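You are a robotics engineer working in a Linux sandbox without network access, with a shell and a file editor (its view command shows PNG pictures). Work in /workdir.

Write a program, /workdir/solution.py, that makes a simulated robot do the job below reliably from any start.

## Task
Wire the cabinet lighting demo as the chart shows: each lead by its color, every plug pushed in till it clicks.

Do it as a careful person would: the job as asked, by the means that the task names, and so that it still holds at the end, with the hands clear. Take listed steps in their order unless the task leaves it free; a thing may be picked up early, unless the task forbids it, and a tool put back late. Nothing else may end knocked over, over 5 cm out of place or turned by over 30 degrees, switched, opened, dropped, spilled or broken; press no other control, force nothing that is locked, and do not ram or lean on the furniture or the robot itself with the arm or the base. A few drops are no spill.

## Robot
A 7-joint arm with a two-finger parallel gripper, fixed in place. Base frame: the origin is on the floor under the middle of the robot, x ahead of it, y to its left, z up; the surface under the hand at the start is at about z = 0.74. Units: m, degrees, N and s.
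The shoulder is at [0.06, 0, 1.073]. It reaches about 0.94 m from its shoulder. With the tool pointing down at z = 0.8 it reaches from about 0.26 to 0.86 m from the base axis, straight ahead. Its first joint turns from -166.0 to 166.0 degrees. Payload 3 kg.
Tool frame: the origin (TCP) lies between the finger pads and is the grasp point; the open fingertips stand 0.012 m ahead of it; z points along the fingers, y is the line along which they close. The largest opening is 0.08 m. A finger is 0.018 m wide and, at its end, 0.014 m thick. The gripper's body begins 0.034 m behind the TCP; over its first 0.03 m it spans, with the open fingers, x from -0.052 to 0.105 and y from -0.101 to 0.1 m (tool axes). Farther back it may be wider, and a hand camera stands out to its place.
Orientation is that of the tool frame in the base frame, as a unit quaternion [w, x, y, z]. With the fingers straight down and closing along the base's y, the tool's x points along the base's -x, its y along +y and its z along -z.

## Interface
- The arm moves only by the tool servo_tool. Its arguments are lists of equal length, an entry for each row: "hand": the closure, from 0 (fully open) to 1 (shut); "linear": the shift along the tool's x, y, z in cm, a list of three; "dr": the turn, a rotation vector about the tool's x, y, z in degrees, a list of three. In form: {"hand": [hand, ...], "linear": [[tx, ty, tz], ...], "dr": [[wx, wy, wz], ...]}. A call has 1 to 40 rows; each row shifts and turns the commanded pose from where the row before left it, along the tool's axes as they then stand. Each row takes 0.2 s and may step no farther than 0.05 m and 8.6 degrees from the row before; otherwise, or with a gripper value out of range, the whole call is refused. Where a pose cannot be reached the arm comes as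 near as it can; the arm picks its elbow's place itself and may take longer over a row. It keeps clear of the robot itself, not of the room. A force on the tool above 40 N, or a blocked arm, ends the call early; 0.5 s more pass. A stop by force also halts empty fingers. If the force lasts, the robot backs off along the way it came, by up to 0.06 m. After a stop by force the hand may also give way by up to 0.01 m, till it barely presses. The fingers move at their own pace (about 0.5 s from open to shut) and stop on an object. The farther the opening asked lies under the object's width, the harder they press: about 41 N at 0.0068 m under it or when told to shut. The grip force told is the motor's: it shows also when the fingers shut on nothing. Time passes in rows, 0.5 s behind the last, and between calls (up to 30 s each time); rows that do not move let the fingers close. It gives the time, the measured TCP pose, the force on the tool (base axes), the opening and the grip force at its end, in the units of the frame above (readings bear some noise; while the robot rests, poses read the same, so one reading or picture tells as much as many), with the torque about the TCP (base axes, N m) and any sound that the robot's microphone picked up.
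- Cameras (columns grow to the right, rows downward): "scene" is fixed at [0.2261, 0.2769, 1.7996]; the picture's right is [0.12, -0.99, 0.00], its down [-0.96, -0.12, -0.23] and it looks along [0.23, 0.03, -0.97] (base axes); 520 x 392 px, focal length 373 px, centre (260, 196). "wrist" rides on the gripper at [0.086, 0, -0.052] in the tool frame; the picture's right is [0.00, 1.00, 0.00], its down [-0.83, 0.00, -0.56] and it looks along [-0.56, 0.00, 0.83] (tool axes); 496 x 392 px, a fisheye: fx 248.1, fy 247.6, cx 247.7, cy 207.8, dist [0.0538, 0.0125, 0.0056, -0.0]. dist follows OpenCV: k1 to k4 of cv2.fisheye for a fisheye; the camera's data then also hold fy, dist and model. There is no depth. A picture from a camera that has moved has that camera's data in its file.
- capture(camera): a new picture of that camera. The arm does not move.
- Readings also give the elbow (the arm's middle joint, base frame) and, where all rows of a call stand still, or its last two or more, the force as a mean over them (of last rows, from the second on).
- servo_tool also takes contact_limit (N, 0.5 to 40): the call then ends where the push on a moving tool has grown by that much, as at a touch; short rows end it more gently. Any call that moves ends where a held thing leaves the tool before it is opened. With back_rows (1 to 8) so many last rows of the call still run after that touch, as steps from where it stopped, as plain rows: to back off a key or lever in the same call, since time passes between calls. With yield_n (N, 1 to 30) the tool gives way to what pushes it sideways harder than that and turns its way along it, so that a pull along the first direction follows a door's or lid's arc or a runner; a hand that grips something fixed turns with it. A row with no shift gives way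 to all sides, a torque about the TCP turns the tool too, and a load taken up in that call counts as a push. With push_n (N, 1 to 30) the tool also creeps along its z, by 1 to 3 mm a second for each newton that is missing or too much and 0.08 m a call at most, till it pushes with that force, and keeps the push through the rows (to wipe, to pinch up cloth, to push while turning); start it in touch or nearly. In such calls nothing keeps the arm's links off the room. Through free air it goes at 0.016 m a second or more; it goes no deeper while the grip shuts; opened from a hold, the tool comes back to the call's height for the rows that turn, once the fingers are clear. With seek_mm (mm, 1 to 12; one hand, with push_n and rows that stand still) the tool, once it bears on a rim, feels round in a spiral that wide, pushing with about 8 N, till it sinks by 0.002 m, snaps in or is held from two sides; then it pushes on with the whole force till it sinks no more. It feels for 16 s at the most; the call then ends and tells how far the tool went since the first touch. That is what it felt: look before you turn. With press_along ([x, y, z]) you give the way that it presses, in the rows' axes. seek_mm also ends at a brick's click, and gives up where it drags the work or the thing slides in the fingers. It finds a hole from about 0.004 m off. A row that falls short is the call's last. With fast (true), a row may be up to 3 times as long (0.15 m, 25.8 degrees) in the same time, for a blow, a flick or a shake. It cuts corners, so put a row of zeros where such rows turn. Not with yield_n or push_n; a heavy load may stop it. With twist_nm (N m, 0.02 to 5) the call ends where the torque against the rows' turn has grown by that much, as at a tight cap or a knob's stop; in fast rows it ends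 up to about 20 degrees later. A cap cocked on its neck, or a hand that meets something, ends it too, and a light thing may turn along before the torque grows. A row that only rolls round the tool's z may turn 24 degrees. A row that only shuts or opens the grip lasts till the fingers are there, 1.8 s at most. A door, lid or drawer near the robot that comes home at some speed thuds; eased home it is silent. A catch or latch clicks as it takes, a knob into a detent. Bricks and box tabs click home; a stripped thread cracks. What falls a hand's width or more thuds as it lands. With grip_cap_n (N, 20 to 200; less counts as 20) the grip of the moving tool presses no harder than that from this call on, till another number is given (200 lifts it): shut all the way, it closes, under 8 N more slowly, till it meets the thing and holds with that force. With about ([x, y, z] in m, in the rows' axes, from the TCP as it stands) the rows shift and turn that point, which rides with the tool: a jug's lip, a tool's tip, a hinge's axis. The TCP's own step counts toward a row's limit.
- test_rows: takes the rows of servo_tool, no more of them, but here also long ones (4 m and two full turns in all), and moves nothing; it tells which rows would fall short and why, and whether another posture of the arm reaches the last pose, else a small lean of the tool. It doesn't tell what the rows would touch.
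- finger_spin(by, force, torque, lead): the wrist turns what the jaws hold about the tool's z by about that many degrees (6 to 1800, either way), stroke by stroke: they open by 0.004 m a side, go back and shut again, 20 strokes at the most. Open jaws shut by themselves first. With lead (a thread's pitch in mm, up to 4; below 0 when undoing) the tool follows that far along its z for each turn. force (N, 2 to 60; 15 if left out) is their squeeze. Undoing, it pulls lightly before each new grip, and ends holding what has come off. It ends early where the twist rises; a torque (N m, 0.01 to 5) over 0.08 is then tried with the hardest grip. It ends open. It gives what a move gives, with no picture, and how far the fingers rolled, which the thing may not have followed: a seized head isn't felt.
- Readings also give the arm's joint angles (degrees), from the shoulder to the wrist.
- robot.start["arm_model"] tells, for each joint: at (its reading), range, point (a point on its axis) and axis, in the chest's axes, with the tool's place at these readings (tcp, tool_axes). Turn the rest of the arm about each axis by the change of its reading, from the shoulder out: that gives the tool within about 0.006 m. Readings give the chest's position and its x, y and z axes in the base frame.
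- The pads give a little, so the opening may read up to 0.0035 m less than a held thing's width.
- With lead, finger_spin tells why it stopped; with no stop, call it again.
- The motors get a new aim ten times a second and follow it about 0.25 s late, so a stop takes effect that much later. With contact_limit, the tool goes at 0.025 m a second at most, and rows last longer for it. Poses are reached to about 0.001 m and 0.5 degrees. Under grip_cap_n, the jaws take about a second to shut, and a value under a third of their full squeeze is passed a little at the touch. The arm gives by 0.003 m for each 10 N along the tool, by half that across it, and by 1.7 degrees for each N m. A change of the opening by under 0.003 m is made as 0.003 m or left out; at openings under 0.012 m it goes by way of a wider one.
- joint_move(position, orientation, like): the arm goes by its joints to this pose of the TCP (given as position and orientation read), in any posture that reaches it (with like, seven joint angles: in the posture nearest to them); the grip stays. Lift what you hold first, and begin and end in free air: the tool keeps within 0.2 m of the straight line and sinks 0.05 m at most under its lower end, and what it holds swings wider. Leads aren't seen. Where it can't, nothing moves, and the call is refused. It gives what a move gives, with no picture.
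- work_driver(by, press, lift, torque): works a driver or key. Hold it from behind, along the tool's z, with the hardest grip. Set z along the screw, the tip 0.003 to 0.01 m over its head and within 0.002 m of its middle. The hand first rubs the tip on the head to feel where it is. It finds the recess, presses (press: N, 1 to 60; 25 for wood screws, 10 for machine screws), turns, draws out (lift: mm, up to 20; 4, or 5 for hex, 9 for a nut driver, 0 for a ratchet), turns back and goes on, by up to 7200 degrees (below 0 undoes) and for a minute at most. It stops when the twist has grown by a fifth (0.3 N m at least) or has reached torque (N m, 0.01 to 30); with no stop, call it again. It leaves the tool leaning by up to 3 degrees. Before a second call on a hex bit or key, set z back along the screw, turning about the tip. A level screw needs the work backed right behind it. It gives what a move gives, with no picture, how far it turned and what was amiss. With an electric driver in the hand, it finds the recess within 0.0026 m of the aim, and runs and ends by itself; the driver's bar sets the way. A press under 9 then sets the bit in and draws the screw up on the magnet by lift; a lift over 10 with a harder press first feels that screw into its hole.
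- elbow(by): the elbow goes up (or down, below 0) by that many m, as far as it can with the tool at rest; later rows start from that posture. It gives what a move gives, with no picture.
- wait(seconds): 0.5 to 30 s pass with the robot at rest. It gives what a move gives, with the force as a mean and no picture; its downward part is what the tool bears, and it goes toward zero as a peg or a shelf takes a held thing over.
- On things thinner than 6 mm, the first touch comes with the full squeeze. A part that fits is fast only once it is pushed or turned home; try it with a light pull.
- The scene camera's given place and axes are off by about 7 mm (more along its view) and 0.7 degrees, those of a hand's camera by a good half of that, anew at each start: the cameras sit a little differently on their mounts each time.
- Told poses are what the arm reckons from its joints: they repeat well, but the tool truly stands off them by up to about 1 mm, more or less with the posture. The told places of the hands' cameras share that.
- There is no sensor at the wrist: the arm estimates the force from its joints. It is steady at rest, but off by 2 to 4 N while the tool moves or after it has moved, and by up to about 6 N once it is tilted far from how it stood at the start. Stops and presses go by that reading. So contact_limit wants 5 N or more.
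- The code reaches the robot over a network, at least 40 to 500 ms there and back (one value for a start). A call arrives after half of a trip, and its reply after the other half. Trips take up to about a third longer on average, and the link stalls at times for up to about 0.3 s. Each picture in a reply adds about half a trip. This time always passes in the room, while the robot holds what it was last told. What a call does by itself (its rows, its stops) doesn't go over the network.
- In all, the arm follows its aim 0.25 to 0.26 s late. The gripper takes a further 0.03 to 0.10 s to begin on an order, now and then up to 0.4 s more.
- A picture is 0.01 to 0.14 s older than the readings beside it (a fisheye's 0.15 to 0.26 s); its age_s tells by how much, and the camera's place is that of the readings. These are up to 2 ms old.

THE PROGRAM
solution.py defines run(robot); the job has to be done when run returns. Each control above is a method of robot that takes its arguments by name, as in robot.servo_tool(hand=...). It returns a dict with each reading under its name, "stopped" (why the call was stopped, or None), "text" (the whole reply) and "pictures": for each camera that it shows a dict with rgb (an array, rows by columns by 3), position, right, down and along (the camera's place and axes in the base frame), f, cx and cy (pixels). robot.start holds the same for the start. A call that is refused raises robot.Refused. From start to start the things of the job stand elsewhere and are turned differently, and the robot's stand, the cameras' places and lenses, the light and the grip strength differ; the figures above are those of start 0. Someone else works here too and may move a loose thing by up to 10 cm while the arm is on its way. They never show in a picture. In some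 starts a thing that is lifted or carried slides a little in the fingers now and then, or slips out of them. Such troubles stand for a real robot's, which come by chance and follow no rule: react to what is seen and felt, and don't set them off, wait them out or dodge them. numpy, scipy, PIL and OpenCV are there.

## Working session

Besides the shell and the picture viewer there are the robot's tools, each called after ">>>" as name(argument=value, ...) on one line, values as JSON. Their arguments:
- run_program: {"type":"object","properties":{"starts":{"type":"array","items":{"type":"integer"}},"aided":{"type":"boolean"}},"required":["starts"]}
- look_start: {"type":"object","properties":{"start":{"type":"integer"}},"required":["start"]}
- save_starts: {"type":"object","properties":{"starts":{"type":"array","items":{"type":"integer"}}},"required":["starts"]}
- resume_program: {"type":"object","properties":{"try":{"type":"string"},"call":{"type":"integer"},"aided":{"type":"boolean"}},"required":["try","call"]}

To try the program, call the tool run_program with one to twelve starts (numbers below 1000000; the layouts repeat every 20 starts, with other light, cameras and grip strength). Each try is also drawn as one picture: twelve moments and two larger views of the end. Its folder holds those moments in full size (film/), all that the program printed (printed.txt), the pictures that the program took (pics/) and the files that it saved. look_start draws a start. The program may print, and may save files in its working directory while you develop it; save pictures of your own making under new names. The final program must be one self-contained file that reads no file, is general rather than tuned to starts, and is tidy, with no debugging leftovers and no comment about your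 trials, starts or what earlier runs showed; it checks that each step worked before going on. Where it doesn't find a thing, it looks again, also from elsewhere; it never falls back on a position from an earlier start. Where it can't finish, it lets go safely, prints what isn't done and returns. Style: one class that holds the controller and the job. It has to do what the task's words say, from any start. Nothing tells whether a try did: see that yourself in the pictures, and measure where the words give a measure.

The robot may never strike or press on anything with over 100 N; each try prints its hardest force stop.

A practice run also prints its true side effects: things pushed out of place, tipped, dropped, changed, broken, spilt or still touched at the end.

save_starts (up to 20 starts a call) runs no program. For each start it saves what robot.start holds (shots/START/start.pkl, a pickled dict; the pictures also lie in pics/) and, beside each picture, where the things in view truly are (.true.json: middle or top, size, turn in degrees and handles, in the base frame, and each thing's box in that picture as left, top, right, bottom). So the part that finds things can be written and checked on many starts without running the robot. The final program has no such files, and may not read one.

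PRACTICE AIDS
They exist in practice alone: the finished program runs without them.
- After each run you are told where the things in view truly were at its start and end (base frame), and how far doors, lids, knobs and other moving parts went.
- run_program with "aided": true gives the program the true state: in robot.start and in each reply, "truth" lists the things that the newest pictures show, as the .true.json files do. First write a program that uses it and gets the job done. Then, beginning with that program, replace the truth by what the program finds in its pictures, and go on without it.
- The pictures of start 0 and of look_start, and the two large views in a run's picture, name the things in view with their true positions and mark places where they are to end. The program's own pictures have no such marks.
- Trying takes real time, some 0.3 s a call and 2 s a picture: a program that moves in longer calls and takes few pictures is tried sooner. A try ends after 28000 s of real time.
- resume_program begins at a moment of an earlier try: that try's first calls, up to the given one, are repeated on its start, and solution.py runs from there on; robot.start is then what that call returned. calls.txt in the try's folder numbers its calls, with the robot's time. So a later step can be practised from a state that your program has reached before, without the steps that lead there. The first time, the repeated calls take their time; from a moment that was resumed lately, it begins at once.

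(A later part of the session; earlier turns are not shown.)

>>> run_program(starts=[137,157,177,106,126,127,104,105,110,116,118,103])

```text
start 137: the program ran to its end; ended at 921 s after 554 calls; force stops 0; side effects: none; picture: runs/022_start137/film.png
truly, at the start (base frame, m): purple lead middle [0.274, 0.485, 0.744]; purple plug middle [0.357, 0.568, 0.746], turned -68.0 degrees; purple plug middle [0.387, 0.494, 0.746], turned -68.0 degrees; yellow lead middle [0.185, 0.422, 0.742]; yellow plug middle [0.231, 0.529, 0.746], turned -43.0 degrees; yellow plug middle [0.289, 0.474, 0.746], turned -43.0 degrees; orange lead middle [0.376, 0.305, 0.744]; orange plug middle [0.424, 0.412, 0.746], turned -48.0 degrees; orange plug middle [0.481, 0.354, 0.746], turned -46.0 degrees; red lead middle [0.585, 0.082, 0.744]; red plug middle [0.69, 0.134, 0.746], turned -84.0 degrees; red plug middle [0.699, 0.054, 0.746], turned -83.0 degrees; green lead middle [0.412, 0.326, 0.743]; green plug middle [0.486, 0.419, 0.746], turned -59.0 degrees; green plug middle [0.523, 0.348, 0.746], turned -54.0 degrees; blue lead middle [0.546, 0.082, 0.742]
truly, at the end (base frame, m): purple lead middle [0.342, 0.512, 0.754]; purple plug middle [0.322, 0.662, 0.77], turned -45.0 degrees; purple plug middle [0.488, 0.496, 0.77], turned -45.0 degrees; yellow lead middle [0.344, 0.487, 0.755]; yellow plug middle [0.389, 0.595, 0.77], turned -45.0 degrees; yellow plug middle [0.455, 0.529, 0.77], turned -45.0 degrees; orange lead middle [0.48, 0.352, 0.755]; orange plug middle [0.522, 0.462, 0.77], turned -45.0 degrees; orange plug middle [0.587, 0.397, 0.769], turned -45.0 degrees; red lead middle [0.638, 0.22, 0.758]; red plug middle [0.618, 0.366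, 0.77], turned -45.0 degrees; red plug middle [0.792, 0.191, 0.77], turned -45.0 degrees; green lead middle [0.677, 0.182, 0.758]; green plug middle [0.649, 0.335, 0.77], turned -45.0 degrees; green plug middle [0.831, 0.153, 0.77], turned -47.0 degrees; blue lead middle [0.642, 0.19, 0.752]
All twelve plugs clicked in as the chart shows and are still home.

start 157: the program ran to its end; ended at 1065 s after 537 calls; force stops 0; side effects: none; picture: runs/022_start157/film.png
truly, at the start (base frame, m): purple lead middle [0.274, 0.485, 0.744]; purple plug middle [0.357, 0.568, 0.746], turned -68.0 degrees; purple plug middle [0.387, 0.494, 0.746], turned -68.0 degrees; yellow lead middle [0.185, 0.422, 0.742]; yellow plug middle [0.231, 0.529, 0.746], turned -43.0 degrees; yellow plug middle [0.289, 0.474, 0.746], turned -43.0 degrees; orange lead middle [0.376, 0.305, 0.744]; orange plug middle [0.424, 0.412, 0.746], turned -48.0 degrees; orange plug middle [0.481, 0.354, 0.746], turned -46.0 degrees; red lead middle [0.585, 0.082, 0.744]; red plug middle [0.69, 0.134, 0.746], turned -84.0 degrees; red plug middle [0.699, 0.054, 0.746], turned -83.0 degrees; green lead middle [0.412, 0.326, 0.743]; green plug middle [0.486, 0.419, 0.746], turned -59.0 degrees; green plug middle [0.522, 0.348, 0.746], turned -54.0 degrees; blue lead middle [0.546, 0.082, 0.742]
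truly, at the end (base frame, m): purple lead middle [0.342, 0.512, 0.754]; purple plug middle [0.322, 0.662, 0.77], turned -45.0 degrees; purple plug middle [0.488, 0.496, 0.77], turned -45.0 degrees; yellow lead middle [0.344, 0.487, 0.755]; yellow plug middle [0.389, 0.594, 0.77], turned -45.0 degrees; yellow plug middle [0.455, 0.529, 0.77], turned -45.0 degrees; orange lead middle [0.478, 0.353, 0.755]; orange plug middle [0.522, 0.462, 0.77], turned -45.0 degrees; orange plug middle [0.587, 0.397, 0.77], turned -45.0 degrees; red lead middle [0.639, 0.219, 0.757]; red plug middle [0.618, 0.366, 0.77], turned -45.0 degrees; red plug middle [0.792, 0.191, 0.77], turned -45.0 degrees; green lead middle [0.678, 0.182, 0.758]; green plug middle [0.649, 0.335, 0.77], turned -45.0 degrees; green plug middle [0.831, 0.152, 0.77], turned -45.0 degrees; blue lead middle [0.644, 0.189, 0.752]
All twelve plugs clicked in as the chart shows and are still home.

start 177: the program ran to its end; ended at 905 s after 566 calls; force stops 0; side effects: none; picture: runs/022_start177/film.png
truly, at the start (base frame, m): purple lead middle [0.274, 0.485, 0.744]; purple plug middle [0.357, 0.568, 0.746], turned -68.0 degrees; purple plug middle [0.387, 0.494, 0.746], turned -68.0 degrees; yellow lead middle [0.185, 0.422, 0.742]; yellow plug middle [0.231, 0.529, 0.746], turned -43.0 degrees; yellow plug middle [0.289, 0.474, 0.746], turned -43.0 degrees; orange lead middle [0.376, 0.305, 0.744]; orange plug middle [0.424, 0.412, 0.746], turned -48.0 degrees; orange plug middle [0.481, 0.354, 0.746], turned -46.0 degrees; red lead middle [0.585, 0.082, 0.744]; red plug middle [0.69, 0.134, 0.746], turned -84.0 degrees; red plug middle [0.699, 0.054, 0.746], turned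 -83.0 degrees; green lead middle [0.412, 0.326, 0.743]; green plug middle [0.486, 0.419, 0.746], turned -59.0 degrees; green plug middle [0.523, 0.348, 0.746], turned -54.0 degrees; blue lead middle [0.546, 0.082, 0.742]
truly, at the end (base frame, m): purple lead middle [0.342, 0.512, 0.754]; purple plug middle [0.322, 0.662, 0.77], turned -45.0 degrees; purple plug middle [0.488, 0.495, 0.77], turned -45.0 degrees; yellow lead middle [0.344, 0.487, 0.755]; yellow plug middle [0.389, 0.594, 0.77], turned -45.0 degrees; yellow plug middle [0.455, 0.529, 0.77], turned -45.0 degrees; orange lead middle [0.479, 0.352, 0.755]; orange plug middle [0.522, 0.462, 0.77], turned -45.0 degrees; orange plug middle [0.587, 0.397, 0.77], turned -45.0 degrees; red lead middle [0.639, 0.218, 0.757]; red plug middle [0.618, 0.366, 0.77], turned -45.0 degrees; red plug middle [0.792, 0.191, 0.77], turned -45.0 degrees; green lead middle [0.678, 0.182, 0.758]; green plug middle [0.649, 0.335, 0.77], turned -45.0 degrees; green plug middle [0.831, 0.152, 0.77], turned -45.0 degrees; blue lead middle [0.648, 0.187, 0.751]
All twelve plugs clicked in as the chart shows and are still home.

start 106: the program ran to its end; ended at 905 s after 606 calls; force stops 0; side effects: none; picture: runs/022_start106/film.png
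truly, at the start (base frame, m): purple lead middle [0.265, 0.493, 0.744]; purple plug middle [0.351, 0.573, 0.746], turned -64.0 degrees; purple plug middle [0.381, 0.499, 0.746], turned -69.0 degrees; yellow lead middle [0.225, 0.583, 0.744]; yellow plug middle [0.227, 0.703, 0.746], turned -19.0 degrees; yellow plug middle [0.299, 0.67, 0.746], turned -23.0 degrees; orange lead middle [0.368, 0.454, 0.743]; orange plug middle [0.442, 0.544, 0.746], turned -60.0 degrees; orange plug middle [0.483, 0.475, 0.746], turned -60.0 degrees; red lead middle [0.635, 0.04, 0.742]; red plug middle [0.684, 0.146, 0.746], turned -45.0 degrees; red plug middle [0.741, 0.09, 0.746], turned -45.0 degrees; green lead middle [0.585, 0.245, 0.743]; green plug middle [0.582, 0.362, 0.746], turned -19.0 degrees; green plug middle [0.658, 0.337, 0.746], turned -18.0 degrees; blue lead middle [0.571, 0.165, 0.744]
truly, at the end (base frame, m): purple lead middle [0.377, 0.545, 0.754]; purple plug middle [0.358, 0.696, 0.77], turned -41.0 degrees; purple plug middle [0.524, 0.531, 0.77], turned -45.0 degrees; yellow lead middle [0.378, 0.524, 0.755]; yellow plug middle [0.425, 0.63, 0.77], turned -45.0 degrees; yellow plug middle [0.491, 0.564, 0.77], turned -45.0 degrees; orange lead middle [0.508, 0.394, 0.755]; orange plug middle [0.557, 0.498, 0.77], turned -46.0 degrees; orange plug middle [0.622, 0.433, 0.77], turned -46.0 degrees; red lead middle [0.677, 0.25, 0.758]; red plug middle [0.653, 0.401, 0.771], turned -45.0 degrees; red plug middle [0.828, 0.227, 0.77], turned -45.0 degrees; green lead middle [0.715, 0.215, 0.759]; green plug middle [0.684, 0.37, 0.77], turned -45.0 degrees; green plug middle [0.867, 0.188, 0.77], turned -44.0 degrees; blue lead middle [0.674, 0.23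, 0.753]
All twelve plugs clicked in as the chart shows and are still home.

start 126: the program ran to its end; ended at 1048 s after 568 calls; force stops 0; side effects: none; picture: runs/022_start126/film.png
truly, at the start (base frame, m): purple lead middle [0.265, 0.493, 0.744]; purple plug middle [0.351, 0.573, 0.746], turned -64.0 degrees; purple plug middle [0.381, 0.499, 0.746], turned -69.0 degrees; yellow lead middle [0.225, 0.583, 0.744]; yellow plug middle [0.227, 0.703, 0.746], turned -19.0 degrees; yellow plug middle [0.299, 0.67, 0.746], turned -23.0 degrees; orange lead middle [0.368, 0.454, 0.743]; orange plug middle [0.442, 0.544, 0.746], turned -60.0 degrees; orange plug middle [0.483, 0.475, 0.746], turned -60.0 degrees; red lead middle [0.635, 0.04, 0.742]; red plug middle [0.684, 0.146, 0.746], turned -45.0 degrees; red plug middle [0.741, 0.09, 0.746], turned -45.0 degrees; green lead middle [0.585, 0.245, 0.743]; green plug middle [0.582, 0.362, 0.746], turned -19.0 degrees; green plug middle [0.658, 0.337, 0.746], turned -18.0 degrees; blue lead middle [0.571, 0.165, 0.744]
truly, at the end (base frame, m): purple lead middle [0.406, 0.548, 0.755]; purple plug middle [0.357, 0.697, 0.769], turned -45.0 degrees; purple plug middle [0.523, 0.531, 0.769], turned -46.0 degrees; yellow lead middle [0.388, 0.533, 0.758]; yellow plug middle [0.425, 0.63, 0.77], turned -45.0 degrees; yellow plug middle [0.49, 0.564, 0.77], turned -45.0 degrees; orange lead middle [0.513, 0.389, 0.754]; orange plug middle [0.557, 0.498, 0.77], turned -45.0 degrees; orange plug middle [0.622, 0.432, 0.77], turned -45.0 degrees; red lead middle [0.677, 0.249, 0.758]; red plug middle [0.653, 0.401, 0.77], turned -44.0 degrees; red plug middle [0.828, 0.227, 0.77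], turned -45.0 degrees; green lead middle [0.716, 0.214, 0.76]; green plug middle [0.684, 0.37, 0.77], turned -45.0 degrees; green plug middle [0.867, 0.188, 0.77], turned -44.0 degrees; blue lead middle [0.671, 0.234, 0.753]
All twelve plugs clicked in as the chart shows and are still home.

start 127: the program ran to its end; ended at 811 s after 535 calls; force stops 0; side effects: none; picture: runs/022_start127/film.png
truly, at the start (base frame, m): purple lead middle [0.313, 0.391, 0.743]; purple plug middle [0.359, 0.51, 0.746], turned -31.0 degrees; purple plug middle [0.413, 0.434, 0.746], turned -42.0 degrees; yellow lead middle [0.234, 0.597, 0.743]; yellow plug middle [0.322, 0.674, 0.746], turned -69.0 degrees; yellow plug middle [0.351, 0.599, 0.746], turned -69.0 degrees; orange lead middle [0.398, 0.339, 0.743]; orange plug middle [0.463, 0.431, 0.746], turned -52.0 degrees; orange plug middle [0.512, 0.372, 0.746], turned -57.0 degrees; red lead middle [0.787, 0.026, 0.743]; red plug middle [0.774, 0.142, 0.746], turned -14.0 degrees; red plug middle [0.852, 0.122, 0.746], turned -14.0 degrees; green lead middle [0.514, 0.32, 0.743]; green plug middle [0.593, 0.411, 0.746], turned -65.0 degrees; green plug middle [0.626, 0.338, 0.746], turned -65.0 degrees; blue lead middle [0.607, 0.068, 0.742]
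truly, at the end (base frame, m): purple lead middle [0.411, 0.513, 0.754]; purple plug middle [0.393, 0.661, 0.77], turned -44.0 degrees; purple plug middle [0.559, 0.496, 0.77], turned -45.0 degrees; yellow lead middle [0.417, 0.485, 0.755]; yellow plug middle [0.46, 0.594, 0.771], turned -45.0 degrees; yellow plug middle [0.526, 0.529, 0.77], turned -45.0 degrees; orange lead middle [0.549, 0.354, 0.752]; orange plug middle [0.592, 0.462, 0.77], turned -45.0 degrees; orange plug middle [0.657, 0.397, 0.769], turned -45.0 degrees; red lead middle [0.711, 0.216, 0.758]; red plug middle [0.688, 0.366, 0.771], turned -46.0 degrees; red plug middle [0.863, 0.191, 0.77], turned -45.0 degrees; green lead middle [0.75, 0.181, 0.758]; green plug middle [0.72, 0.335, 0.77], turned -45.0 degrees; green plug middle [0.902, 0.152, 0.77], turned -45.0 degrees; blue lead middle [0.717, 0.187, 0.752]
All twelve plugs clicked in as the chart shows and are still home.

start 104: the program ran to its end; ended at 883 s after 544 calls; force stops 0; side effects: none; picture: runs/022_start104/film.png
truly, at the start (base frame, m): purple lead middle [0.352, 0.385, 0.743]; purple plug middle [0.398, 0.49, 0.746], turned -42.0 degrees; purple plug middle [0.459, 0.438, 0.746], turned -45.0 degrees; yellow lead middle [0.243, 0.357, 0.741]; yellow plug middle [0.252, 0.474, 0.746], turned -23.0 degrees; yellow plug middle [0.33, 0.435, 0.748], turned -29.0 degrees; orange lead middle [0.429, 0.256, 0.744]; orange plug middle [0.51, 0.343, 0.746], turned -63.0 degrees; orange plug middle [0.544, 0.269, 0.746], turned -62.0 degrees; red lead middle [0.73, -0.076, 0.743]; red plug middle [0.785, 0.026, 0.746], turned -48.0 degrees; red plug middle [0.838, -0.033, 0.746], turned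 -48.0 degrees; green lead middle [0.517, 0.236, 0.743]; green plug middle [0.599, 0.318, 0.746], turned -65.0 degrees; green plug middle [0.633, 0.245, 0.746], turned -65.0 degrees; blue lead middle [0.566, 0.072, 0.743]
truly, at the end (base frame, m): purple lead middle [0.411, 0.442, 0.755]; purple plug middle [0.393, 0.591, 0.77], turned -45.0 degrees; purple plug middle [0.559, 0.425, 0.77], turned -45.0 degrees; yellow lead middle [0.415, 0.416, 0.755]; yellow plug middle [0.46, 0.524, 0.77], turned -45.0 degrees; yellow plug middle [0.526, 0.458, 0.77], turned -45.0 degrees; orange lead middle [0.55, 0.281, 0.755]; orange plug middle [0.592, 0.391, 0.77], turned -45.0 degrees; orange plug middle [0.657, 0.326, 0.77], turned -45.0 degrees; red lead middle [0.71, 0.145, 0.758]; red plug middle [0.689, 0.295, 0.77], turned -44.0 degrees; red plug middle [0.863, 0.121, 0.77], turned -47.0 degrees; green lead middle [0.745, 0.114, 0.757]; green plug middle [0.72, 0.264, 0.77], turned -44.0 degrees; green plug middle [0.902, 0.082, 0.77], turned -47.0 degrees; blue lead middle [0.714, 0.119, 0.753]
All twelve plugs clicked in as the chart shows and are still home.

start 105: the program ran to its end; ended at 850 s after 514 calls; force stops 0; side effects: none; picture: runs/022_start105/film.png
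truly, at the start (base frame, m): purple lead middle [0.361, 0.356, 0.743]; purple plug middle [0.368, 0.472, 0.746], turned -23.0 degrees; purple plug middle [0.441, 0.44, 0.746], turned -23.0 degrees; yellow lead middle [0.256, 0.508, 0.743]; yellow plug middle [0.308, 0.613, 0.746], turned -46.0 degrees; yellow plug middle [0.363, 0.555, 0.746], turned -46.0 degrees; orange lead middle [0.472, 0.259, 0.743]; orange plug middle [0.523, 0.358, 0.746], turned -42.0 degrees; orange plug middle [0.583, 0.305, 0.746], turned -42.0 degrees; red lead middle [0.644, 0.027, 0.743]; red plug middle [0.708, 0.123, 0.746], turned -57.0 degrees; red plug middle [0.757, 0.058, 0.746], turned -54.0 degrees; green lead middle [0.482, 0.147, 0.742]; green plug middle [0.534, 0.25, 0.746], turned -45.0 degrees; green plug middle [0.59, 0.193, 0.746], turned -47.0 degrees; blue lead middle [0.556, 0.072, 0.743]
truly, at the end (base frame, m): purple lead middle [0.411, 0.443, 0.755]; purple plug middle [0.393, 0.591, 0.77], turned -45.0 degrees; purple plug middle [0.559, 0.425, 0.77], turned -45.0 degrees; yellow lead middle [0.415, 0.416, 0.755]; yellow plug middle [0.46, 0.524, 0.77], turned -45.0 degrees; yellow plug middle [0.526, 0.458, 0.77], turned -45.0 degrees; orange lead middle [0.541, 0.292, 0.755]; orange plug middle [0.592, 0.391, 0.77], turned -45.0 degrees; orange plug middle [0.657, 0.326, 0.77], turned -45.0 degrees; red lead middle [0.711, 0.146, 0.758]; red plug middle [0.689, 0.295, 0.77], turned -44.0 degrees; red plug middle [0.863, 0.121, 0.77], turned -45.0 degrees; green lead middle [0.748, 0.111, 0.757]; green plug middle [0.72, 0.264, 0.769], turned -45.0 degrees; green plug middle [0.902, 0.082, 0.77], turned -45.0 degrees; blue lead middle [0.715, 0.118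, 0.752]
All twelve plugs clicked in as the chart shows and are still home.

start 110: the program ran to its end; ended at 1349 s after 789 calls; force stops 0; side effects: none; picture: runs/022_start110/film.png
truly, at the start (base frame, m): purple lead middle [0.336, 0.35, 0.743]; purple plug middle [0.383, 0.457, 0.746], turned -44.0 degrees; purple plug middle [0.44, 0.402, 0.746], turned -44.0 degrees; yellow lead middle [0.272, 0.508, 0.743]; yellow plug middle [0.338, 0.604, 0.746], turned -55.0 degrees; yellow plug middle [0.384, 0.538, 0.746], turned -55.0 degrees; orange lead middle [0.425, 0.26, 0.743]; orange plug middle [0.478, 0.364, 0.746], turned -47.0 degrees; orange plug middle [0.532, 0.305, 0.746], turned -47.0 degrees; red lead middle [0.667, -0.001, 0.743]; red plug middle [0.766, 0.06, 0.746], turned -78.0 degrees; red plug middle [0.783, -0.018, 0.746], turned -78.0 degrees; green lead middle [0.542, 0.121, 0.744]; green plug middle [0.562, 0.236, 0.746], turned -30.0 degrees; green plug middle [0.631, 0.196, 0.746], turned -32.0 degrees; blue lead middle [0.578, 0.144, 0.743]
truly, at the end (base frame, m): purple lead middle [0.412, 0.442, 0.755]; purple plug middle [0.393, 0.591, 0.769], turned -45.0 degrees; purple plug middle [0.559, 0.425, 0.77], turned -45.0 degrees; yellow lead middle [0.414, 0.418, 0.754]; yellow plug middle [0.46, 0.524, 0.77], turned -45.0 degrees; yellow plug middle [0.526, 0.458, 0.77], turned -45.0 degrees; orange lead middle [0.638, 0.267, 0.762]; orange plug middle [0.593, 0.39, 0.77], turned -41.0 degrees; orange plug middle [0.658, 0.326, 0.77], turned -44.0 degrees; red lead middle [0.711, 0.146, 0.758]; red plug middle [0.689, 0.295, 0.77], turned -45.0 degrees; red plug middle [0.863, 0.121, 0.77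], turned -45.0 degrees; green lead middle [0.745, 0.117, 0.756]; green plug middle [0.72, 0.264, 0.77], turned -45.0 degrees; green plug middle [0.902, 0.082, 0.77], turned -45.0 degrees; blue lead middle [0.704, 0.132, 0.753]
All twelve plugs clicked in as the chart shows and are still home.

start 116: the program ran to its end; ended at 818 s after 478 calls; force stops 0; side effects: none; picture: runs/022_start116/film.png
truly, at the start (base frame, m): purple lead middle [0.365, 0.255, 0.743]; purple plug middle [0.419, 0.357, 0.746], turned -52.0 degrees; purple plug middle [0.474, 0.3, 0.746], turned -50.0 degrees; yellow lead middle [0.273, 0.485, 0.743]; yellow plug middle [0.288, 0.601, 0.746], turned -27.0 degrees; yellow plug middle [0.359, 0.564, 0.746], turned -27.0 degrees; orange lead middle [0.416, 0.283, 0.743]; orange plug middle [0.499, 0.365, 0.746], turned -66.0 degrees; orange plug middle [0.531, 0.29, 0.746], turned -62.0 degrees; red lead middle [0.808, -0.045, 0.743]; red plug middle [0.799, 0.071, 0.746], turned -16.0 degrees; red plug middle [0.876, 0.05, 0.746], turned -16.0 degrees; green lead middle [0.555, 0.231, 0.743]; green plug middle [0.622, 0.326, 0.746], turned -56.0 degrees; green plug middle [0.668, 0.26, 0.746], turned -56.0 degrees; blue lead middle [0.618, 0.066, 0.743]
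truly, at the end (base frame, m): purple lead middle [0.411, 0.443, 0.754]; purple plug middle [0.393, 0.591, 0.77], turned -45.0 degrees; purple plug middle [0.559, 0.425, 0.77], turned -45.0 degrees; yellow lead middle [0.416, 0.416, 0.755]; yellow plug middle [0.46, 0.524, 0.77], turned -45.0 degrees; yellow plug middle [0.526, 0.458, 0.77], turned -45.0 degrees; orange lead middle [0.547, 0.285, 0.756]; orange plug middle [0.592, 0.392, 0.77], turned -45.0 degrees; orange plug middle [0.657, 0.326, 0.77], turned -45.0 degrees; red lead middle [0.712, 0.144, 0.758]; red plug middle [0.689, 0.295, 0.77], turned -45.0 degrees; red plug middle [0.863, 0.121, 0.77], turned -45.0 degrees; green lead middle [0.748, 0.111, 0.757]; green plug middle [0.72, 0.264, 0.77], turned -45.0 degrees; green plug middle [0.902, 0.082, 0.769], turned -44.0 degrees; blue lead middle [0.713, 0.12, 0.753]
All twelve plugs clicked in as the chart shows and are still home.

start 118: the program ran to its end; ended at 826 s after 481 calls; force stops 0; side effects: none; picture: runs/022_start118/film.png
truly, at the start (base frame, m): purple lead middle [0.365, 0.363, 0.743]; purple plug middle [0.387, 0.478, 0.746], turned -31.0 degrees; purple plug middle [0.456, 0.437, 0.746], turned -31.0 degrees; yellow lead middle [0.189, 0.481, 0.743]; yellow plug middle [0.282, 0.552, 0.746], turned -73.0 degrees; yellow plug middle [0.305, 0.475, 0.746], turned -73.0 degrees; orange lead middle [0.443, 0.287, 0.743]; orange plug middle [0.511, 0.383, 0.746], turned -55.0 degrees; orange plug middle [0.555, 0.315, 0.746], turned -52.0 degrees; red lead middle [0.702, -0.095, 0.742]; red plug middle [0.757, 0.008, 0.746], turned -48.0 degrees; red plug middle [0.811, -0.052, 0.746], turned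 -48.0 degrees; green lead middle [0.431, 0.184, 0.742]; green plug middle [0.487, 0.287, 0.746], turned -52.0 degrees; green plug middle [0.541, 0.224, 0.746], turned -48.0 degrees; blue lead middle [0.658, 0.052, 0.743]
truly, at the end (base frame, m): purple lead middle [0.411, 0.443, 0.755]; purple plug middle [0.393, 0.591, 0.77], turned -45.0 degrees; purple plug middle [0.559, 0.425, 0.77], turned -45.0 degrees; yellow lead middle [0.415, 0.416, 0.756]; yellow plug middle [0.46, 0.524, 0.77], turned -45.0 degrees; yellow plug middle [0.526, 0.458, 0.77], turned -45.0 degrees; orange lead middle [0.547, 0.284, 0.756]; orange plug middle [0.592, 0.391, 0.771], turned -45.0 degrees; orange plug middle [0.657, 0.326, 0.77], turned -45.0 degrees; red lead middle [0.712, 0.144, 0.758]; red plug middle [0.689, 0.295, 0.77], turned -45.0 degrees; red plug middle [0.863, 0.121, 0.77], turned -45.0 degrees; green lead middle [0.748, 0.111, 0.758]; green plug middle [0.72, 0.264, 0.77], turned -45.0 degrees; green plug middle [0.902, 0.082, 0.77], turned -45.0 degrees; blue lead middle [0.713, 0.12, 0.753]
All twelve plugs clicked in as the chart shows and are still home.

start 103: the program ran to its end; ended at 838 s after 476 calls; force stops 0; side effects: none; picture: runs/022_start103/film.png
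truly, at the start (base frame, m): purple lead middle [0.343, 0.452, 0.743]; purple plug middle [0.386, 0.561, 0.746], turned -41.0 degrees; purple plug middle [0.446, 0.508, 0.746], turned -41.0 degrees; yellow lead middle [0.271, 0.538, 0.743]; yellow plug middle [0.281, 0.655, 0.746], turned -25.0 degrees; yellow plug middle [0.354, 0.621, 0.746], turned -25.0 degrees; orange lead middle [0.422, 0.39, 0.743]; orange plug middle [0.503, 0.473, 0.746], turned -64.0 degrees; orange plug middle [0.538, 0.401, 0.746], turned -64.0 degrees; red lead middle [0.695, 0.034, 0.743]; red plug middle [0.753, 0.135, 0.746], turned -50.0 degrees; red plug middle [0.804, 0.074, 0.746], turned -50.0 degrees; green lead middle [0.539, 0.276, 0.743]; green plug middle [0.584, 0.383, 0.746], turned -43.0 degrees; green plug middle [0.643, 0.329, 0.746], turned -43.0 degrees; blue lead middle [0.523, 0.123, 0.74]
truly, at the end (base frame, m): purple lead middle [0.41, 0.514, 0.755]; purple plug middle [0.393, 0.662, 0.77], turned -45.0 degrees; purple plug middle [0.559, 0.495, 0.77], turned -45.0 degrees; yellow lead middle [0.415, 0.487, 0.755]; yellow plug middle [0.46, 0.594, 0.77], turned -45.0 degrees; yellow plug middle [0.526, 0.529, 0.77], turned -45.0 degrees; orange lead middle [0.551, 0.352, 0.755]; orange plug middle [0.592, 0.462, 0.77], turned -45.0 degrees; orange plug middle [0.657, 0.397, 0.77], turned -45.0 degrees; red lead middle [0.712, 0.215, 0.757]; red plug middle [0.689, 0.366, 0.77], turned -45.0 degrees; red plug middle [0.863, 0.191, 0.77], turned -45.0 degrees; green lead middle [0.748, 0.182, 0.757]; green plug middle [0.72, 0.335, 0.77], turned -45.0 degrees; green plug middle [0.902, 0.152, 0.769], turned -45.0 degrees; blue lead middle [0.713, 0.191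, 0.752]
All twelve plugs clicked in as the chart shows and are still home.
```

```bash
cd /workdir; ls; wc -l src/*.py; dev/sum.sh 022 12 | cut -c1-220
```

```text
__pycache__
build.sh
dev
pics
runs
shots
solution.py
src
start0
  159 src/00_head.py
  146 src/10_arm.py
   79 src/20_eyes.py
  170 src/30_row.py
  129 src/40_plugs.py
   57 src/50_cords.py
  485 src/60_job.py
    4 src/90_tail.py
 1229 total
== 022_start103 real 623 cpu 19 tows 2 rakes 0 asides 3 pushes 9 seeks 3 OK
 STOP t95 row 7: F chg aske w 0.0113 F [1.3, 0.0, 0.4] [ 0.071 -0.027 0.038]
 STOP t138 row 7: F chg aske w 0.0113 F [-0.1, -0.6, -1.0] [ 0.306 -0.028 0.038]
 STOP t480 row 7: F chg aske w 0.0111 F [0.4, -0.6, 0.1] [ 0.736 -0.027 0.039]
== 022_start104 real 674 cpu 23 tows 2 rakes 0 asides 3 pushes 11 seeks 2 OK
 STOP t206 row 11: F chg ask w 0.0241 F [0.5, 0.1, 2.6] [ 0.419 -0.201 0.016]
*** Trying again: the fingers met something on their way down.
 STOP t263 row 8: F chg aske w 0.0112 F [0.2, 2.1, -1.0] [ 0.533 -0.027 0.039]
 STOP t310 row 8: F chg aske w 0.0112 F [-0.1, 0.5, -0.2] [ 0.791 -0.028 0.04 ]
 hover v91 [ 3.8 0.1 -2.8] [ 0. -3. -0.] fit 0.87
 push [ 0.8 14.9 -3.2] -> [ 1.6 15. -3.5] 2.5s [ -4. -18. 4.] NO SNAP
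== 022_start105 real 638 cpu 19 tows 2 rakes 0 asides 2 pushes 11 seeks 2 OK
 STOP t435 row 8: F chg aske w 0.0112 F [-1.2, -0.2, 0.9] [ 0.734 -0.028 0.04 ]
 STOP t518 row 8: F chg aske w 0.0112 F [0.1, 0.5, -1.0] [ 0.488 -0.028 0.039]
 hover v83 [ 4.3 -0. -2.4] [-2. -1. -0.] fit 0.82
 push [-0.1 14.8 -2.9] -> [-0.1 14.8 -2.8] 2.8s [-2. -1. 2.] NO SNAP
== 022_start106 real 721 cpu 26 tows 6 rakes 0 asides 3 pushes 10 seeks 3 OK
 STOP t106 row 16: the held thing left the tool; the commanded pose is w 0.0 F [0.1, 0.7, 0.2] [ 0.257 -0.271 0.015]
 STOP t177 row 8: F chg aske w 0.0109 F [1.2, 0.3, -0.2] [ 0.351 -0.027 0.04 ]
 STOP t363 row 6: F chg aske w 0.0028 F [2.1, 4.9, 0.3] [ 0.168 -0.162 0.019]
 hover v48 [-1.3 1.3 2.8] [ 0. 10. -2.] fit 0.77
 STOP t670 row 3: F chg aske w 0.0112 F [-0.3, -1.1, 0.4] [ 0.488 -0.041 0.038]
 STOP t743 row 10: F chg ask w 0.0109 F [-2.2, 0.2, 0.6] [ 0.532 -0.027 0.039]
 seat 0 v94 [ 1.5 -1.8 -0. ] b4 fit 0.88 rel 2.16
 seat 0 v95 [ 1.4 -1.6 -0. ] b3 fit 0.88 rel 1.96
 push [-0.3 8.1 -0.1] -> [-0.6 9.9 -0.2] 3.0s [ 2. -19. 6.] NO SNAP
== 022_start110 real 1069 cpu 26 tows 2 rakes 0 asides 3 pushes 18 seeks 6 OK
 STOP t378 row 7: F chg aske w 0.0112 F [0.3, -0.7, -0.3] [ 0.352 -0.028 0.039]
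 STOP t416 row 11: F chg ask w 0.0112 F [1.6, 0.3, 1.2] [ 0.602 -0.106 0.017]
 STOP t446 row 11: F chg ask w 0.0241 F [0.9, -0.3, 1.6] [ 0.456 -0.201 0.016]
*** Trying again: the fingers met something on their way down.
 STOP t504 row 8: F chg aske w 0.0112 F [0.7, -1.1, 0.6] [ 0.533 -0.025 0.039]
 STOP t738 row 7: F chg aske w 0.0112 F [0.6, -0.1, 0.5] [ 0.735 -0.026 0.04 ]
 hold v74 d [-0.2 0.5 -0.8] [-0.1 -7.9 0.2] fit 0.76 w 0.0112 F [ 2. -0. 3.]
 STOP t820 row 9: F chg aske w 0.0112 F [-0.8, -2.1, 3.9] [ 0.488 -0.034 0.044]
 seek [0. 1.3 1.1] -> [0.3 5.1 3.1] 17.6s [ 0. -7. 1.] NO SNAP
 push [0.3 5.1 3.1] -> [0.2 5.2 3.1] 2.5s [ 1. -3. 1.] NO SNAP
 seek [ 0.4 -4.5 0. ] -> [0.9 7.7 6.5] 18.1s [ 1. -7. 1.] NO SNAP
 push [0.9 7.7 6.5] -> [ 2.4 19.7 13.2] 3.5s [-11. -10. 10.] NO SNAP
  ... 34
== 022_start116 real 608 cpu 19 tows 2 rakes 0 asides 3 pushes 11 seeks 1 OK
 STOP t214 row 6: F chg aske w 0.011 F [0.1, -0.5, -1.1] [ 0.737 -0.028 0.04 ]
 seat 11 v86 [ 0.4 -0.6 -0.2] b0 fit 0.82 rel 0.36
== 022_start118 real 605 cpu 18 tows 1 rakes 0 asides 4 pushes 12 seeks 0 OK
== 022_start126 real 781 cpu 22 tows 3 rakes 0 asides 3 pushes 12 seeks 2 OK
 STOP t142 row 7: F chg aske w 0.011 F [-1.9, -2.3, 2.1] [ 0.305 -0.025 0.042]
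 STOP t720 row 7: F chg aske w 0.0112 F [-1.5, -0.2, 1.5] [ 0.258 -0.031 0.041]
 hover v73 [-0.5 -0.8 2.9] [ 5. -2. -0.] fit 0.73
 seat 3 v84 [-0.8 -0.9 -0.1] b-1 fit 0.89 rel 0.66
 seat 1 v86 [-0.2 -1.1 -0.1] b1 fit 0.86 rel 0.81
 seat 0 v87 [-0.9 -2.4 -0. ] b1 fit 0.86 rel 2.37
 seat 1 v88 [-0.2 -0.8 -0.1] b-0 fit 0.86 rel 0.46
 push [ 0.1 10.8 -1.5] -> [ 0.2 11. -1.6] 3.0s [ 3. -4. 2.] NO SNAP
 seat 0 v91 [-0.5 -2.4 -0.1] b0 fit 0.89 rel 2.37
 push [-0.6 8.2 -0.9] -> [-0.7 9.8 -0.7] 3.2s [ 0. -2. 1.] NO SNAP
 seat 0 v93 [-0.6 -0.6 -0. ] b0 fit 0.88 rel 0.52
 seat 3 v97 [-0.5 -0.6 -0. ] b-1 fit 0.88 rel 0.39
== 022_start127 real 672 cpu 20 tows 2 rakes 0 asides 3 pushes 11 seeks 2 OK
 STOP t211 row 8: F chg aske w 0.0111 F [0.1, 0.0, 0.9] [ 0.489 -0.027 0.04 ]
 hover v39 [ 7. -0.2 0.4] [ 2. 1. -2.] fit 0.59
 STOP t382 row 8: F chg aske w 0.0111 F [-1.3, 0.9, 0.3] [ 0.166 -0.028 0.039]
 hold v72 d [-0.1 1.2 1.7] [ 0. 5.5 -0. ] fit 0.84 w 0.0111 F [ 3. -1. 1.]
 seat 5 v80 [-0. -0.8 -0.1] b1 fit 0.86 rel 1.18
 seat 5 v86 [ 0.2 -0.7 -0.2] b0 fit 0.87 rel 1.00
 push [ 0.5 10.6 -1.6] -> [ 0.5 10.7 -1.8] 2.9s [ 2. -1. 1.] NO SNAP
 seat 11 v89 [ 0.1 -0.8 -0.1] b-1 fit 0.88 rel 0.78
== 022_start137 real 694 cpu 21 tows 3 rakes 0 asides 3 pushes 12 seeks 1 OK
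 STOP t807 row 7: F chg aske w 0.0113 F [-1.3, 1.0, -1.0] [ 0.79 -0.029 0.039]
 hover v89 [ 3.6 0.2 -2.3] [ 1. -2. -0.] fit 0.87
 push [ 0.2 14.6 -2.6] -> [ 0.4 14.8 -2.6] 2.5s [ -5. -18. 3.] NO SNAP
== 022_start157 real 741 cpu 27 tows 3 rakes 0 asides 4 pushes 12 seeks 0 OK
== 022_start177 real 720 cpu 22 tows 3 rakes 0 asides 4 pushes 9 seeks 4 OK
 STOP t253 row 9: F chg aske w 0.0111 F [-2.2, -1.3, 0.1] [ 0.488 -0.024 0.043]
 STOP t296 row 7: F chg aske w 0.0112 F [-0.8, -1.1, 0.7] [ 0.305 -0.028 0.039]
 STOP t461 row 7: F chg aske w 0.0112 F [-1.2, -0.9, 0.1] [ 0.258 -0.028 0.04 ]
 STOP t798 row 6: F chg aske w 0.0113 F [-0.2, -1.5, 1.0] [ 0.791 -0.029 0.039]
 seat 8 v90 [-0.3 -0.6 -0.2] b0 fit 0.86 rel 1.04
 hover v91 [ 2.8 -0.2 -2.3] [ 0. -3. -0.] fit 0.84
 push [-0.1 12.3 -2.6] -> [ 0.1 12.5 -2.7] 2.8s [ 0. -1. 2.] NO SNAP
```

```bash
cd /workdir; cat src/00_head.py src/10_arm.py
```

```text
"""Wires the cabinet lighting demo: six leads, twelve plugs, each pushed in till it clicks.

Places are given in the base frame, or in the frame of the row of devices: s runs along the
row from the driver's left end, n into the devices from their fronts, h up from the table.
A plug's frame has its origin in the middle of the body, x toward the pin and z up.
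"""
from collections import Counter
from functools import partial
from itertools import product
from types import SimpleNamespace

import cv2
import numpy as np
from scipy.optimize import least_squares
from scipy.spatial.transform import Rotation

UP = np.array([0.0, 0.0, 1.0])
TABLE_Z = 0.74
TABLE_FRONT = -0.26

# The demo: driver, sensor, dimmer, splitter and lights, as (least, most) corners in s, n, h.
DEVICES = np.array([[(0.000, 0, 0), (0.100, 0.06, 0.07)], [(0.135, 0, 0), (0.195, 0.06, 0.07)],
                    [(0.230, 0, 0), (0.380, 0.06, 0.07)], [(0.417, 0, 0), (0.605, 0.06, 0.07)],
                    [(0.641, 0, 0), (0.831, 0.11, 0.08)]])
CABINET = np.array([(0.641, 0.011, 0.0), (0.831, 0.11, 0.24)])
CHART_ROOM = np.array([(-0.1, 0.065, 0.0), (0.85, 0.5, 0.34)])
SOCKET_S = np.array([0.070, 0.165, 0.258, 0.305, 0.352, 0.444, 0.488, 0.532, 0.576, 0.680, 0.735, 0.790])
SOCKET_H = 0.030
SOCKET_NAMES = ("driver OUT", "sensor OUT", "dimmer DOOR", "dimmer IN", "dimmer OUT", "splitter IN",
                "splitter A", "splitter B", "splitter C", "lights SPOT", "lights SHELF", "lights PLINTH")

# The leads: hue ranges in degrees, and the plug's measures.
HUES = {"red": (-25, 13), "orange": (13, 37), "yellow": (37, 66), "green": (100, 152),
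        "blue": (195, 243), "purple": (250, 305)}
WOOD_HUE = 42  # The cabinet's; a plug that is seen at a glancing angle mirrors it.
BODY = np.array([0.014, 0.006, 0.006])
EDGE_RADIUS = 0.0015
LEAD_LENGTH = 0.4
CORD_STEP = 0.004
SLACK = 0.2  # How far a plug may be taken from its partner without dragging it along.
CORD_PULL = 9
PUSH = 22
MOST_STEPS = 140
EASY = 8  # A plan that costs no more is carried out without a search for a better one.
TANGLE = 24  # What it adds to the cost of a plan if one lead gets wound round another.

# The hand without its fingers, as boxes in the tool frame.
HAND = np.array([[(-0.021, -0.103, -0.06), (0.021, 0.103, -0.033)],
                 [(-0.032, -0.103, -0.145), (0.032, 0.103, -0.06)],
                 [(-0.053, -0.017, -0.088), (-0.030, 0.017, -0.049)],
                 [(0.076, -0.013, -0.080), (0.098, 0.013, -0.045)],
                 [(0.098, -0.013, -0.080), (0.110, 0.013, -0.058)],
                 [(-0.046, -0.046, -0.29), (0.046, 0.046, -0.10)]])


class Trouble(Exception):
    """A step did not go as it should."""


class Wiring:
    """The arm's controller, its eyes and the job."""

    def __init__(self, robot):
        self.robot = robot
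        self.clicks, self.popped = 0, False
        self.take(robot.start)
        model, chest = robot.start["arm_model"], np.array(robot.start["chest position"])
        self.joint_zero = np.radians(model["at"])
        self.joint_range = np.radians(model["range"])
        self.joint_points = np.array(model["point"]) + chest
        self.joint_axes = self.unit(np.array(model["axis"]))
        self.tcp_zero = np.array(model["tcp"]) + chest
        self.axes_zero = Rotation.from_matrix(np.array(model["tool_axes"]).T).as_matrix()
        self.hand_points = np.vstack([self.box_edges(*box) for box in HAND])
        self.opening = self.width
        self.mount = np.zeros(6)
        self.white = np.ones(3)
        self.origin, self.row = None, None
        self.sockets = None
        self.wanted = None
        self.plugged, self.doubtful, self.clicked = set(), set(), set()
        self.deepest = np.full(12, 0.0006)
        self.loose = {colour: [] for colour in HUES}
        self.lies_under, self.put_off = {}, {}
        self.blocked = []
        self.shifts, self.pushes, self.setbacks = Counter(), Counter(), Counter()
        self.tries = {colour: Counter() for colour in HUES}

    # ---------------------------------------------------------------- geometry

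    @staticmethod
    def unit(v):
        return v / np.maximum(np.linalg.norm(v, axis=-1, keepdims=True), 1e-12)

    @staticmethod
    def distance(point, others):
        return min((np.linalg.norm(point - other) for other in others), default=np.inf)

    @staticmethod
    def turn(rotvec):
        return Rotation.from_rotvec(rotvec).as_matrix()

    @staticmethod
    def rotvec(matrix):
        return Rotation.from_matrix(matrix).as_rotvec()

    @staticmethod
    def box_edges(low, high, step=0.01):
        """Points along the twelve edges of a box."""
        points = []
        for axis in range(3):
            line = np.linspace(low[axis], high[axis], int((high[axis] - low[axis]) / step) + 2)
            points += product(*[line if k == axis else (low[k], high[k]) for k in range(3)])
        return np.unique(np.array(points), axis=0)

    def set_row(self, origin, heading):
        ahead = np.array([np.cos(heading), np.sin(heading), 0.0])
        self.origin = np.array(origin, float)
        self.row = np.array([np.cross(ahead, UP), ahead, UP]).T

    def world(self, place):
        return self.origin + np.asarray(place, float) @ self.row.T

    def local(self, point):
        return (np.asarray(point, float) - self.origin) @ self.row

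    def heading(self, degrees):
        """The level direction that many degrees to the left of straight into the devices."""
        return self.turn(np.radians(degrees) * UP) @ self.row[:, 1]

    def bearing(self, direction):
        s, n, _ = direction @ self.row
        return np.degrees(np.arctan2(-s, n))

    def hand_axes(self, ahead, tilt):
        """Tool axes with the camera behind and the fingers swung by tilt degrees toward ahead."""
        sin, cos = np.sin(np.radians(tilt)), np.cos(np.radians(tilt))
        side = self.unit(np.cross(UP, ahead))
        above = np.cross(ahead, side)
        return np.array([-cos * ahead - sin * above, side, sin * ahead - cos * above]).T

    @staticmethod
    def finger_boxes(opening):
        boxes = []
        for inner, outer, back, front in ((0, 0.015, -0.012, 0.012), (0.008, 0.028, -0.034, -0.010)):
            inner, outer = opening / 2 + inner, opening / 2 + outer
            boxes += [((-0.0095, inner, back), (0.0095, outer, front)),
                      ((-0.0095, -outer, back), (0.0095, -inner, front))]
        return boxes

    def clearance(self, position, axes, opening):
        """The least distance from the hand to the devices and the plugs that are in."""
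        fingers = [self.box_edges(*box) for box in self.finger_boxes(opening)]
        points = self.local(position + np.vstack([self.hand_points] + fingers) @ axes.T)
        plugs = [np.array([(-0.007, -0.04, 0), (0.007, 0, 0.037)]) + (SOCKET_S[k], 0, 0) for k in self.plugged]
        boxes = np.array([*DEVICES, CABINET, CHART_ROOM, *plugs])
        gaps = np.maximum(boxes[:, None, 0] - points, points - boxes[:, None, 1])
        return np.linalg.norm(np.maximum(gaps, 0), axis=-1).min()

    # ---------------------------------------------------------------- the arm

    def forward(self, joints):
        """The tool's position, its axes and the Jacobian at these joint angles."""
        axes, shift = np.eye(3), np.zeros(3)
        points, spins = [], []
        turns = self.turn(self.joint_axes * (joints - self.joint_zero)[:, None])
        for point, axis, turn in zip(self.joint_points, self.joint_axes, turns):
            points.append(axes @ point + shift)
            spins.append(axes @ axis)
            shift = shift + axes @ (point - turn @ point)
            axes = axes @ turn
        position = axes @ self.tcp_zero + shift
        jacobian = np.vstack([np.cross(spins, position - np.array(points)).T, np.array(spins).T])
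        return position, axes @ self.axes_zero, jacobian

    def solve(self, position, axes, joints, ease=False):
        """Joint angles for a pose, from a guess; with ease, the elbow also seeks its best place."""
        low, high = self.joint_range.T
        for _ in range(60):
            at, frame, jacobian = self.forward(joints)
            error = np.r_[position - at, self.rotvec(axes @ frame.T)]
            step = jacobian.T @ np.linalg.solve(jacobian @ jacobian.T + 1e-4 * np.eye(6), error)
            if ease:
                pull = -joints * (0, 0, 1, 0, 1, 0, 0)
                pull += 4 * (np.maximum(low + 0.4 - joints, 0) - np.maximum(joints - high + 0.4, 0))
                free = np.linalg.svd(jacobian)[2][-1]
                step += 0.4 * free * (free @ pull)
            joints = np.clip(joints + step * min(1, 0.3 / (np.abs(step).max() + 1e-9)), low, high)
            if np.abs(step).max() < 1e-3:
                break
        return joints if np.linalg.norm(error) < 2e-3 else None

    def margin(self, joints):
        """Degrees to the nearest end of a joint; the elbow ends where the arm is stretched."""
        low, high = self.joint_range.T
        return np.degrees(min((joints - low).min(), (high - joints).min(), joints[3] - 0.45))

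    def posture(self, position, axes):
        """An easy posture for a pose, or None if it is out of comfortable reach."""
        azimuth = np.arctan2(position[1], position[0] - self.joint_points[0, 0])
        twist = (np.arctan2(axes[0, 1], -axes[1, 1]) + 2 * np.pi - azimuth) % (2 * np.pi) - np.pi
        joints = self.solve(position, axes, np.array([azimuth, 0.4, 0, 2.0, 0, 0.4, -twist]), ease=True)
        return joints if joints is not None and self.margin(joints) > 6 else None

    def take(self, reply):
        w, x, y, z = reply["orientation"]
        self.position = np.array(reply["position"])
        self.axes = Rotation.from_quat([x, y, z, w]).as_matrix()
        self.joints = np.radians(reply["joint angles"])
        self.width = reply["grip_width"]
        self.clicks += any(sound in str(reply.get("heard")) for sound in ("snap", "click"))
        self.popped |= "pop" in str(reply.get("heard"))
        return reply

    def between(self, start, end, share):
        return (start[0] + share * (end[0] - start[0]),
                start[1] @ self.turn(share * self.rotvec(start[1].T @ end[1])))

    def servo(self, shifts, turns, **options):
        closure = float(np.clip(1 - self.opening / 0.08, 0, 1))
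        return self.take(self.robot.servo_tool(
            hand=[closure] * len(shifts), linear=(100 * np.array(shifts, float)).tolist(),
            dr=np.degrees(np.array(turns, float)).tolist(), **options))

    def slide(self, position, axes=None, step=0.02, **options):
        """Moves the tool on a straight line; tells whether it got there without a stop."""
        axes = self.axes if axes is None else axes
        shift, turn = self.axes.T @ (position - self.position), self.rotvec(self.axes.T @ axes)
        rows = int(np.clip(np.ceil(max(np.linalg.norm(shift) / step, np.linalg.norm(turn) / 0.08)), 1, 39))
        shifts = [self.turn(-turn * k / rows) @ shift / rows for k in range(rows)]
        reply = self.servo(shifts + [np.zeros(3)], [turn / rows] * rows + [np.zeros(3)], **options)
        return not reply["stopped"] and np.linalg.norm(self.position - position) < 0.006

    def grip(self, opening):
        """Sets the fingers; if they graze the table and stop, the hand goes a little higher and they go on."""
        self.opening = opening
        if self.servo(np.zeros((2, 3)), np.zeros((2, 3)))["stopped"]:
            self.slide(self.position + 0.0007 * UP)
            self.servo(np.zeros((2, 3)), np.zeros((2, 3)))

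    def swing(self, position, axes, joints, stray):
        """Goes to a posture by joint moves, so short that the tool stays near the straight line."""
        start, end, first = self.forward(self.joints)[:2], (position, axes), self.joints
        for parts in (1, 2, 3, 4, 6, 8, 12):
            poses = [self.between(start, end, k / parts) for k in range(1, parts + 1)]
            path = [first] + [self.solve(*pose, first + (joints - first) * (k + 1) / parts)
                              for k, pose in enumerate(poses)]
            if any(q is None for q in path):
                continue
            off = 0
            for k in range(parts):
                at, frame, _ = self.forward((path[k] + path[k + 1]) / 2)
                due, due_frame = self.between(start, end, (k + 0.5) / parts)
                off = max(off, np.linalg.norm(at - due) + 0.1 * np.linalg.norm(self.rotvec(frame.T @ due_frame)))
            if off < stray:
                break
        else:
            raise Trouble("the arm finds no way there")
        for (at, frame), like in zip(poses, path[1:]):
            x, y, z, w = Rotation.from_matrix(frame).as_quat().tolist()
            reply = self.take(self.robot.joint_move(position=at.tolist(), orientation=[w, x, y, z],
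                                                    like=np.degrees(like).tolist()))
            if reply["stopped"]:
                raise Trouble("the arm was stopped on its way")

    def route(self, position, axes):
        """Poses that lead the hand there on straight lines, round the devices where they are in the way."""
        start, end = (self.position, self.axes), (position, axes)
        for back, lift in ((0, 0), (0.04, 0.01), (0.08, 0.02), (0.04, 0.08), (0.14, 0.08), (0.08, 0.25)):
            middle = self.between(start, end, 0.5)
            middle = (middle[0] + self.row @ (0, -back, lift), middle[1])
            room = [self.clearance(*self.between(*leg, share), self.opening)
                    for leg in ((start, middle), (middle, end)) for share in np.linspace(0, 1, 8)]
            if min(room) >= min(0.015, 0.7 * room[0], 0.7 * room[-1]) and self.posture(*middle) is not None:
                return [middle, end] if back else [end], np.median(room)
        raise Trouble("the hand finds no free way")

    def travel(self, position, axes):
        """Takes the empty hand to a pose in free air."""
        if self.posture(position, axes) is None:
            raise Trouble("a pose is out of reach")
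        poses, room = self.route(position, axes)
        low = min(self.position[2], position[2]) - self.origin[2] - 0.04
        for pose in poses:
            self.swing(*pose, self.posture(*pose), np.clip(min(room, low) / 3, 0.004, 0.03))

    def carry(self, position, axes):
        """Takes a held thing to a pose, stopping if its cord catches; the elbow is set right on the way."""
        for end in self.route(position, axes)[0]:
            start = (self.position, self.axes)
            way = max(np.linalg.norm(end[0] - start[0]) / 0.09, np.linalg.norm(self.rotvec(start[1].T @ end[1])) / 0.35)
            for share in np.linspace(0, 1, int(way) + 2)[1:]:
                if not self.slide(*self.between(start, end, share), step=0.005, contact_limit=CORD_PULL):
                    raise Trouble("the plug was stopped on its way")
                easy = self.posture(self.position, self.axes)
                if easy is not None and np.abs(easy - self.joints).max() > 0.35:
                    self.swing(self.position, self.axes, easy, 0.003)

    def first_pose(self, poses, room=0.012):
        """The first of these poses that is free and in reach."""
        for pose in poses:
            if self.clearance(*pose, self.opening) > room and self.posture(*pose) is not None:
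                return pose
        raise Trouble("there is no place to look from")
```

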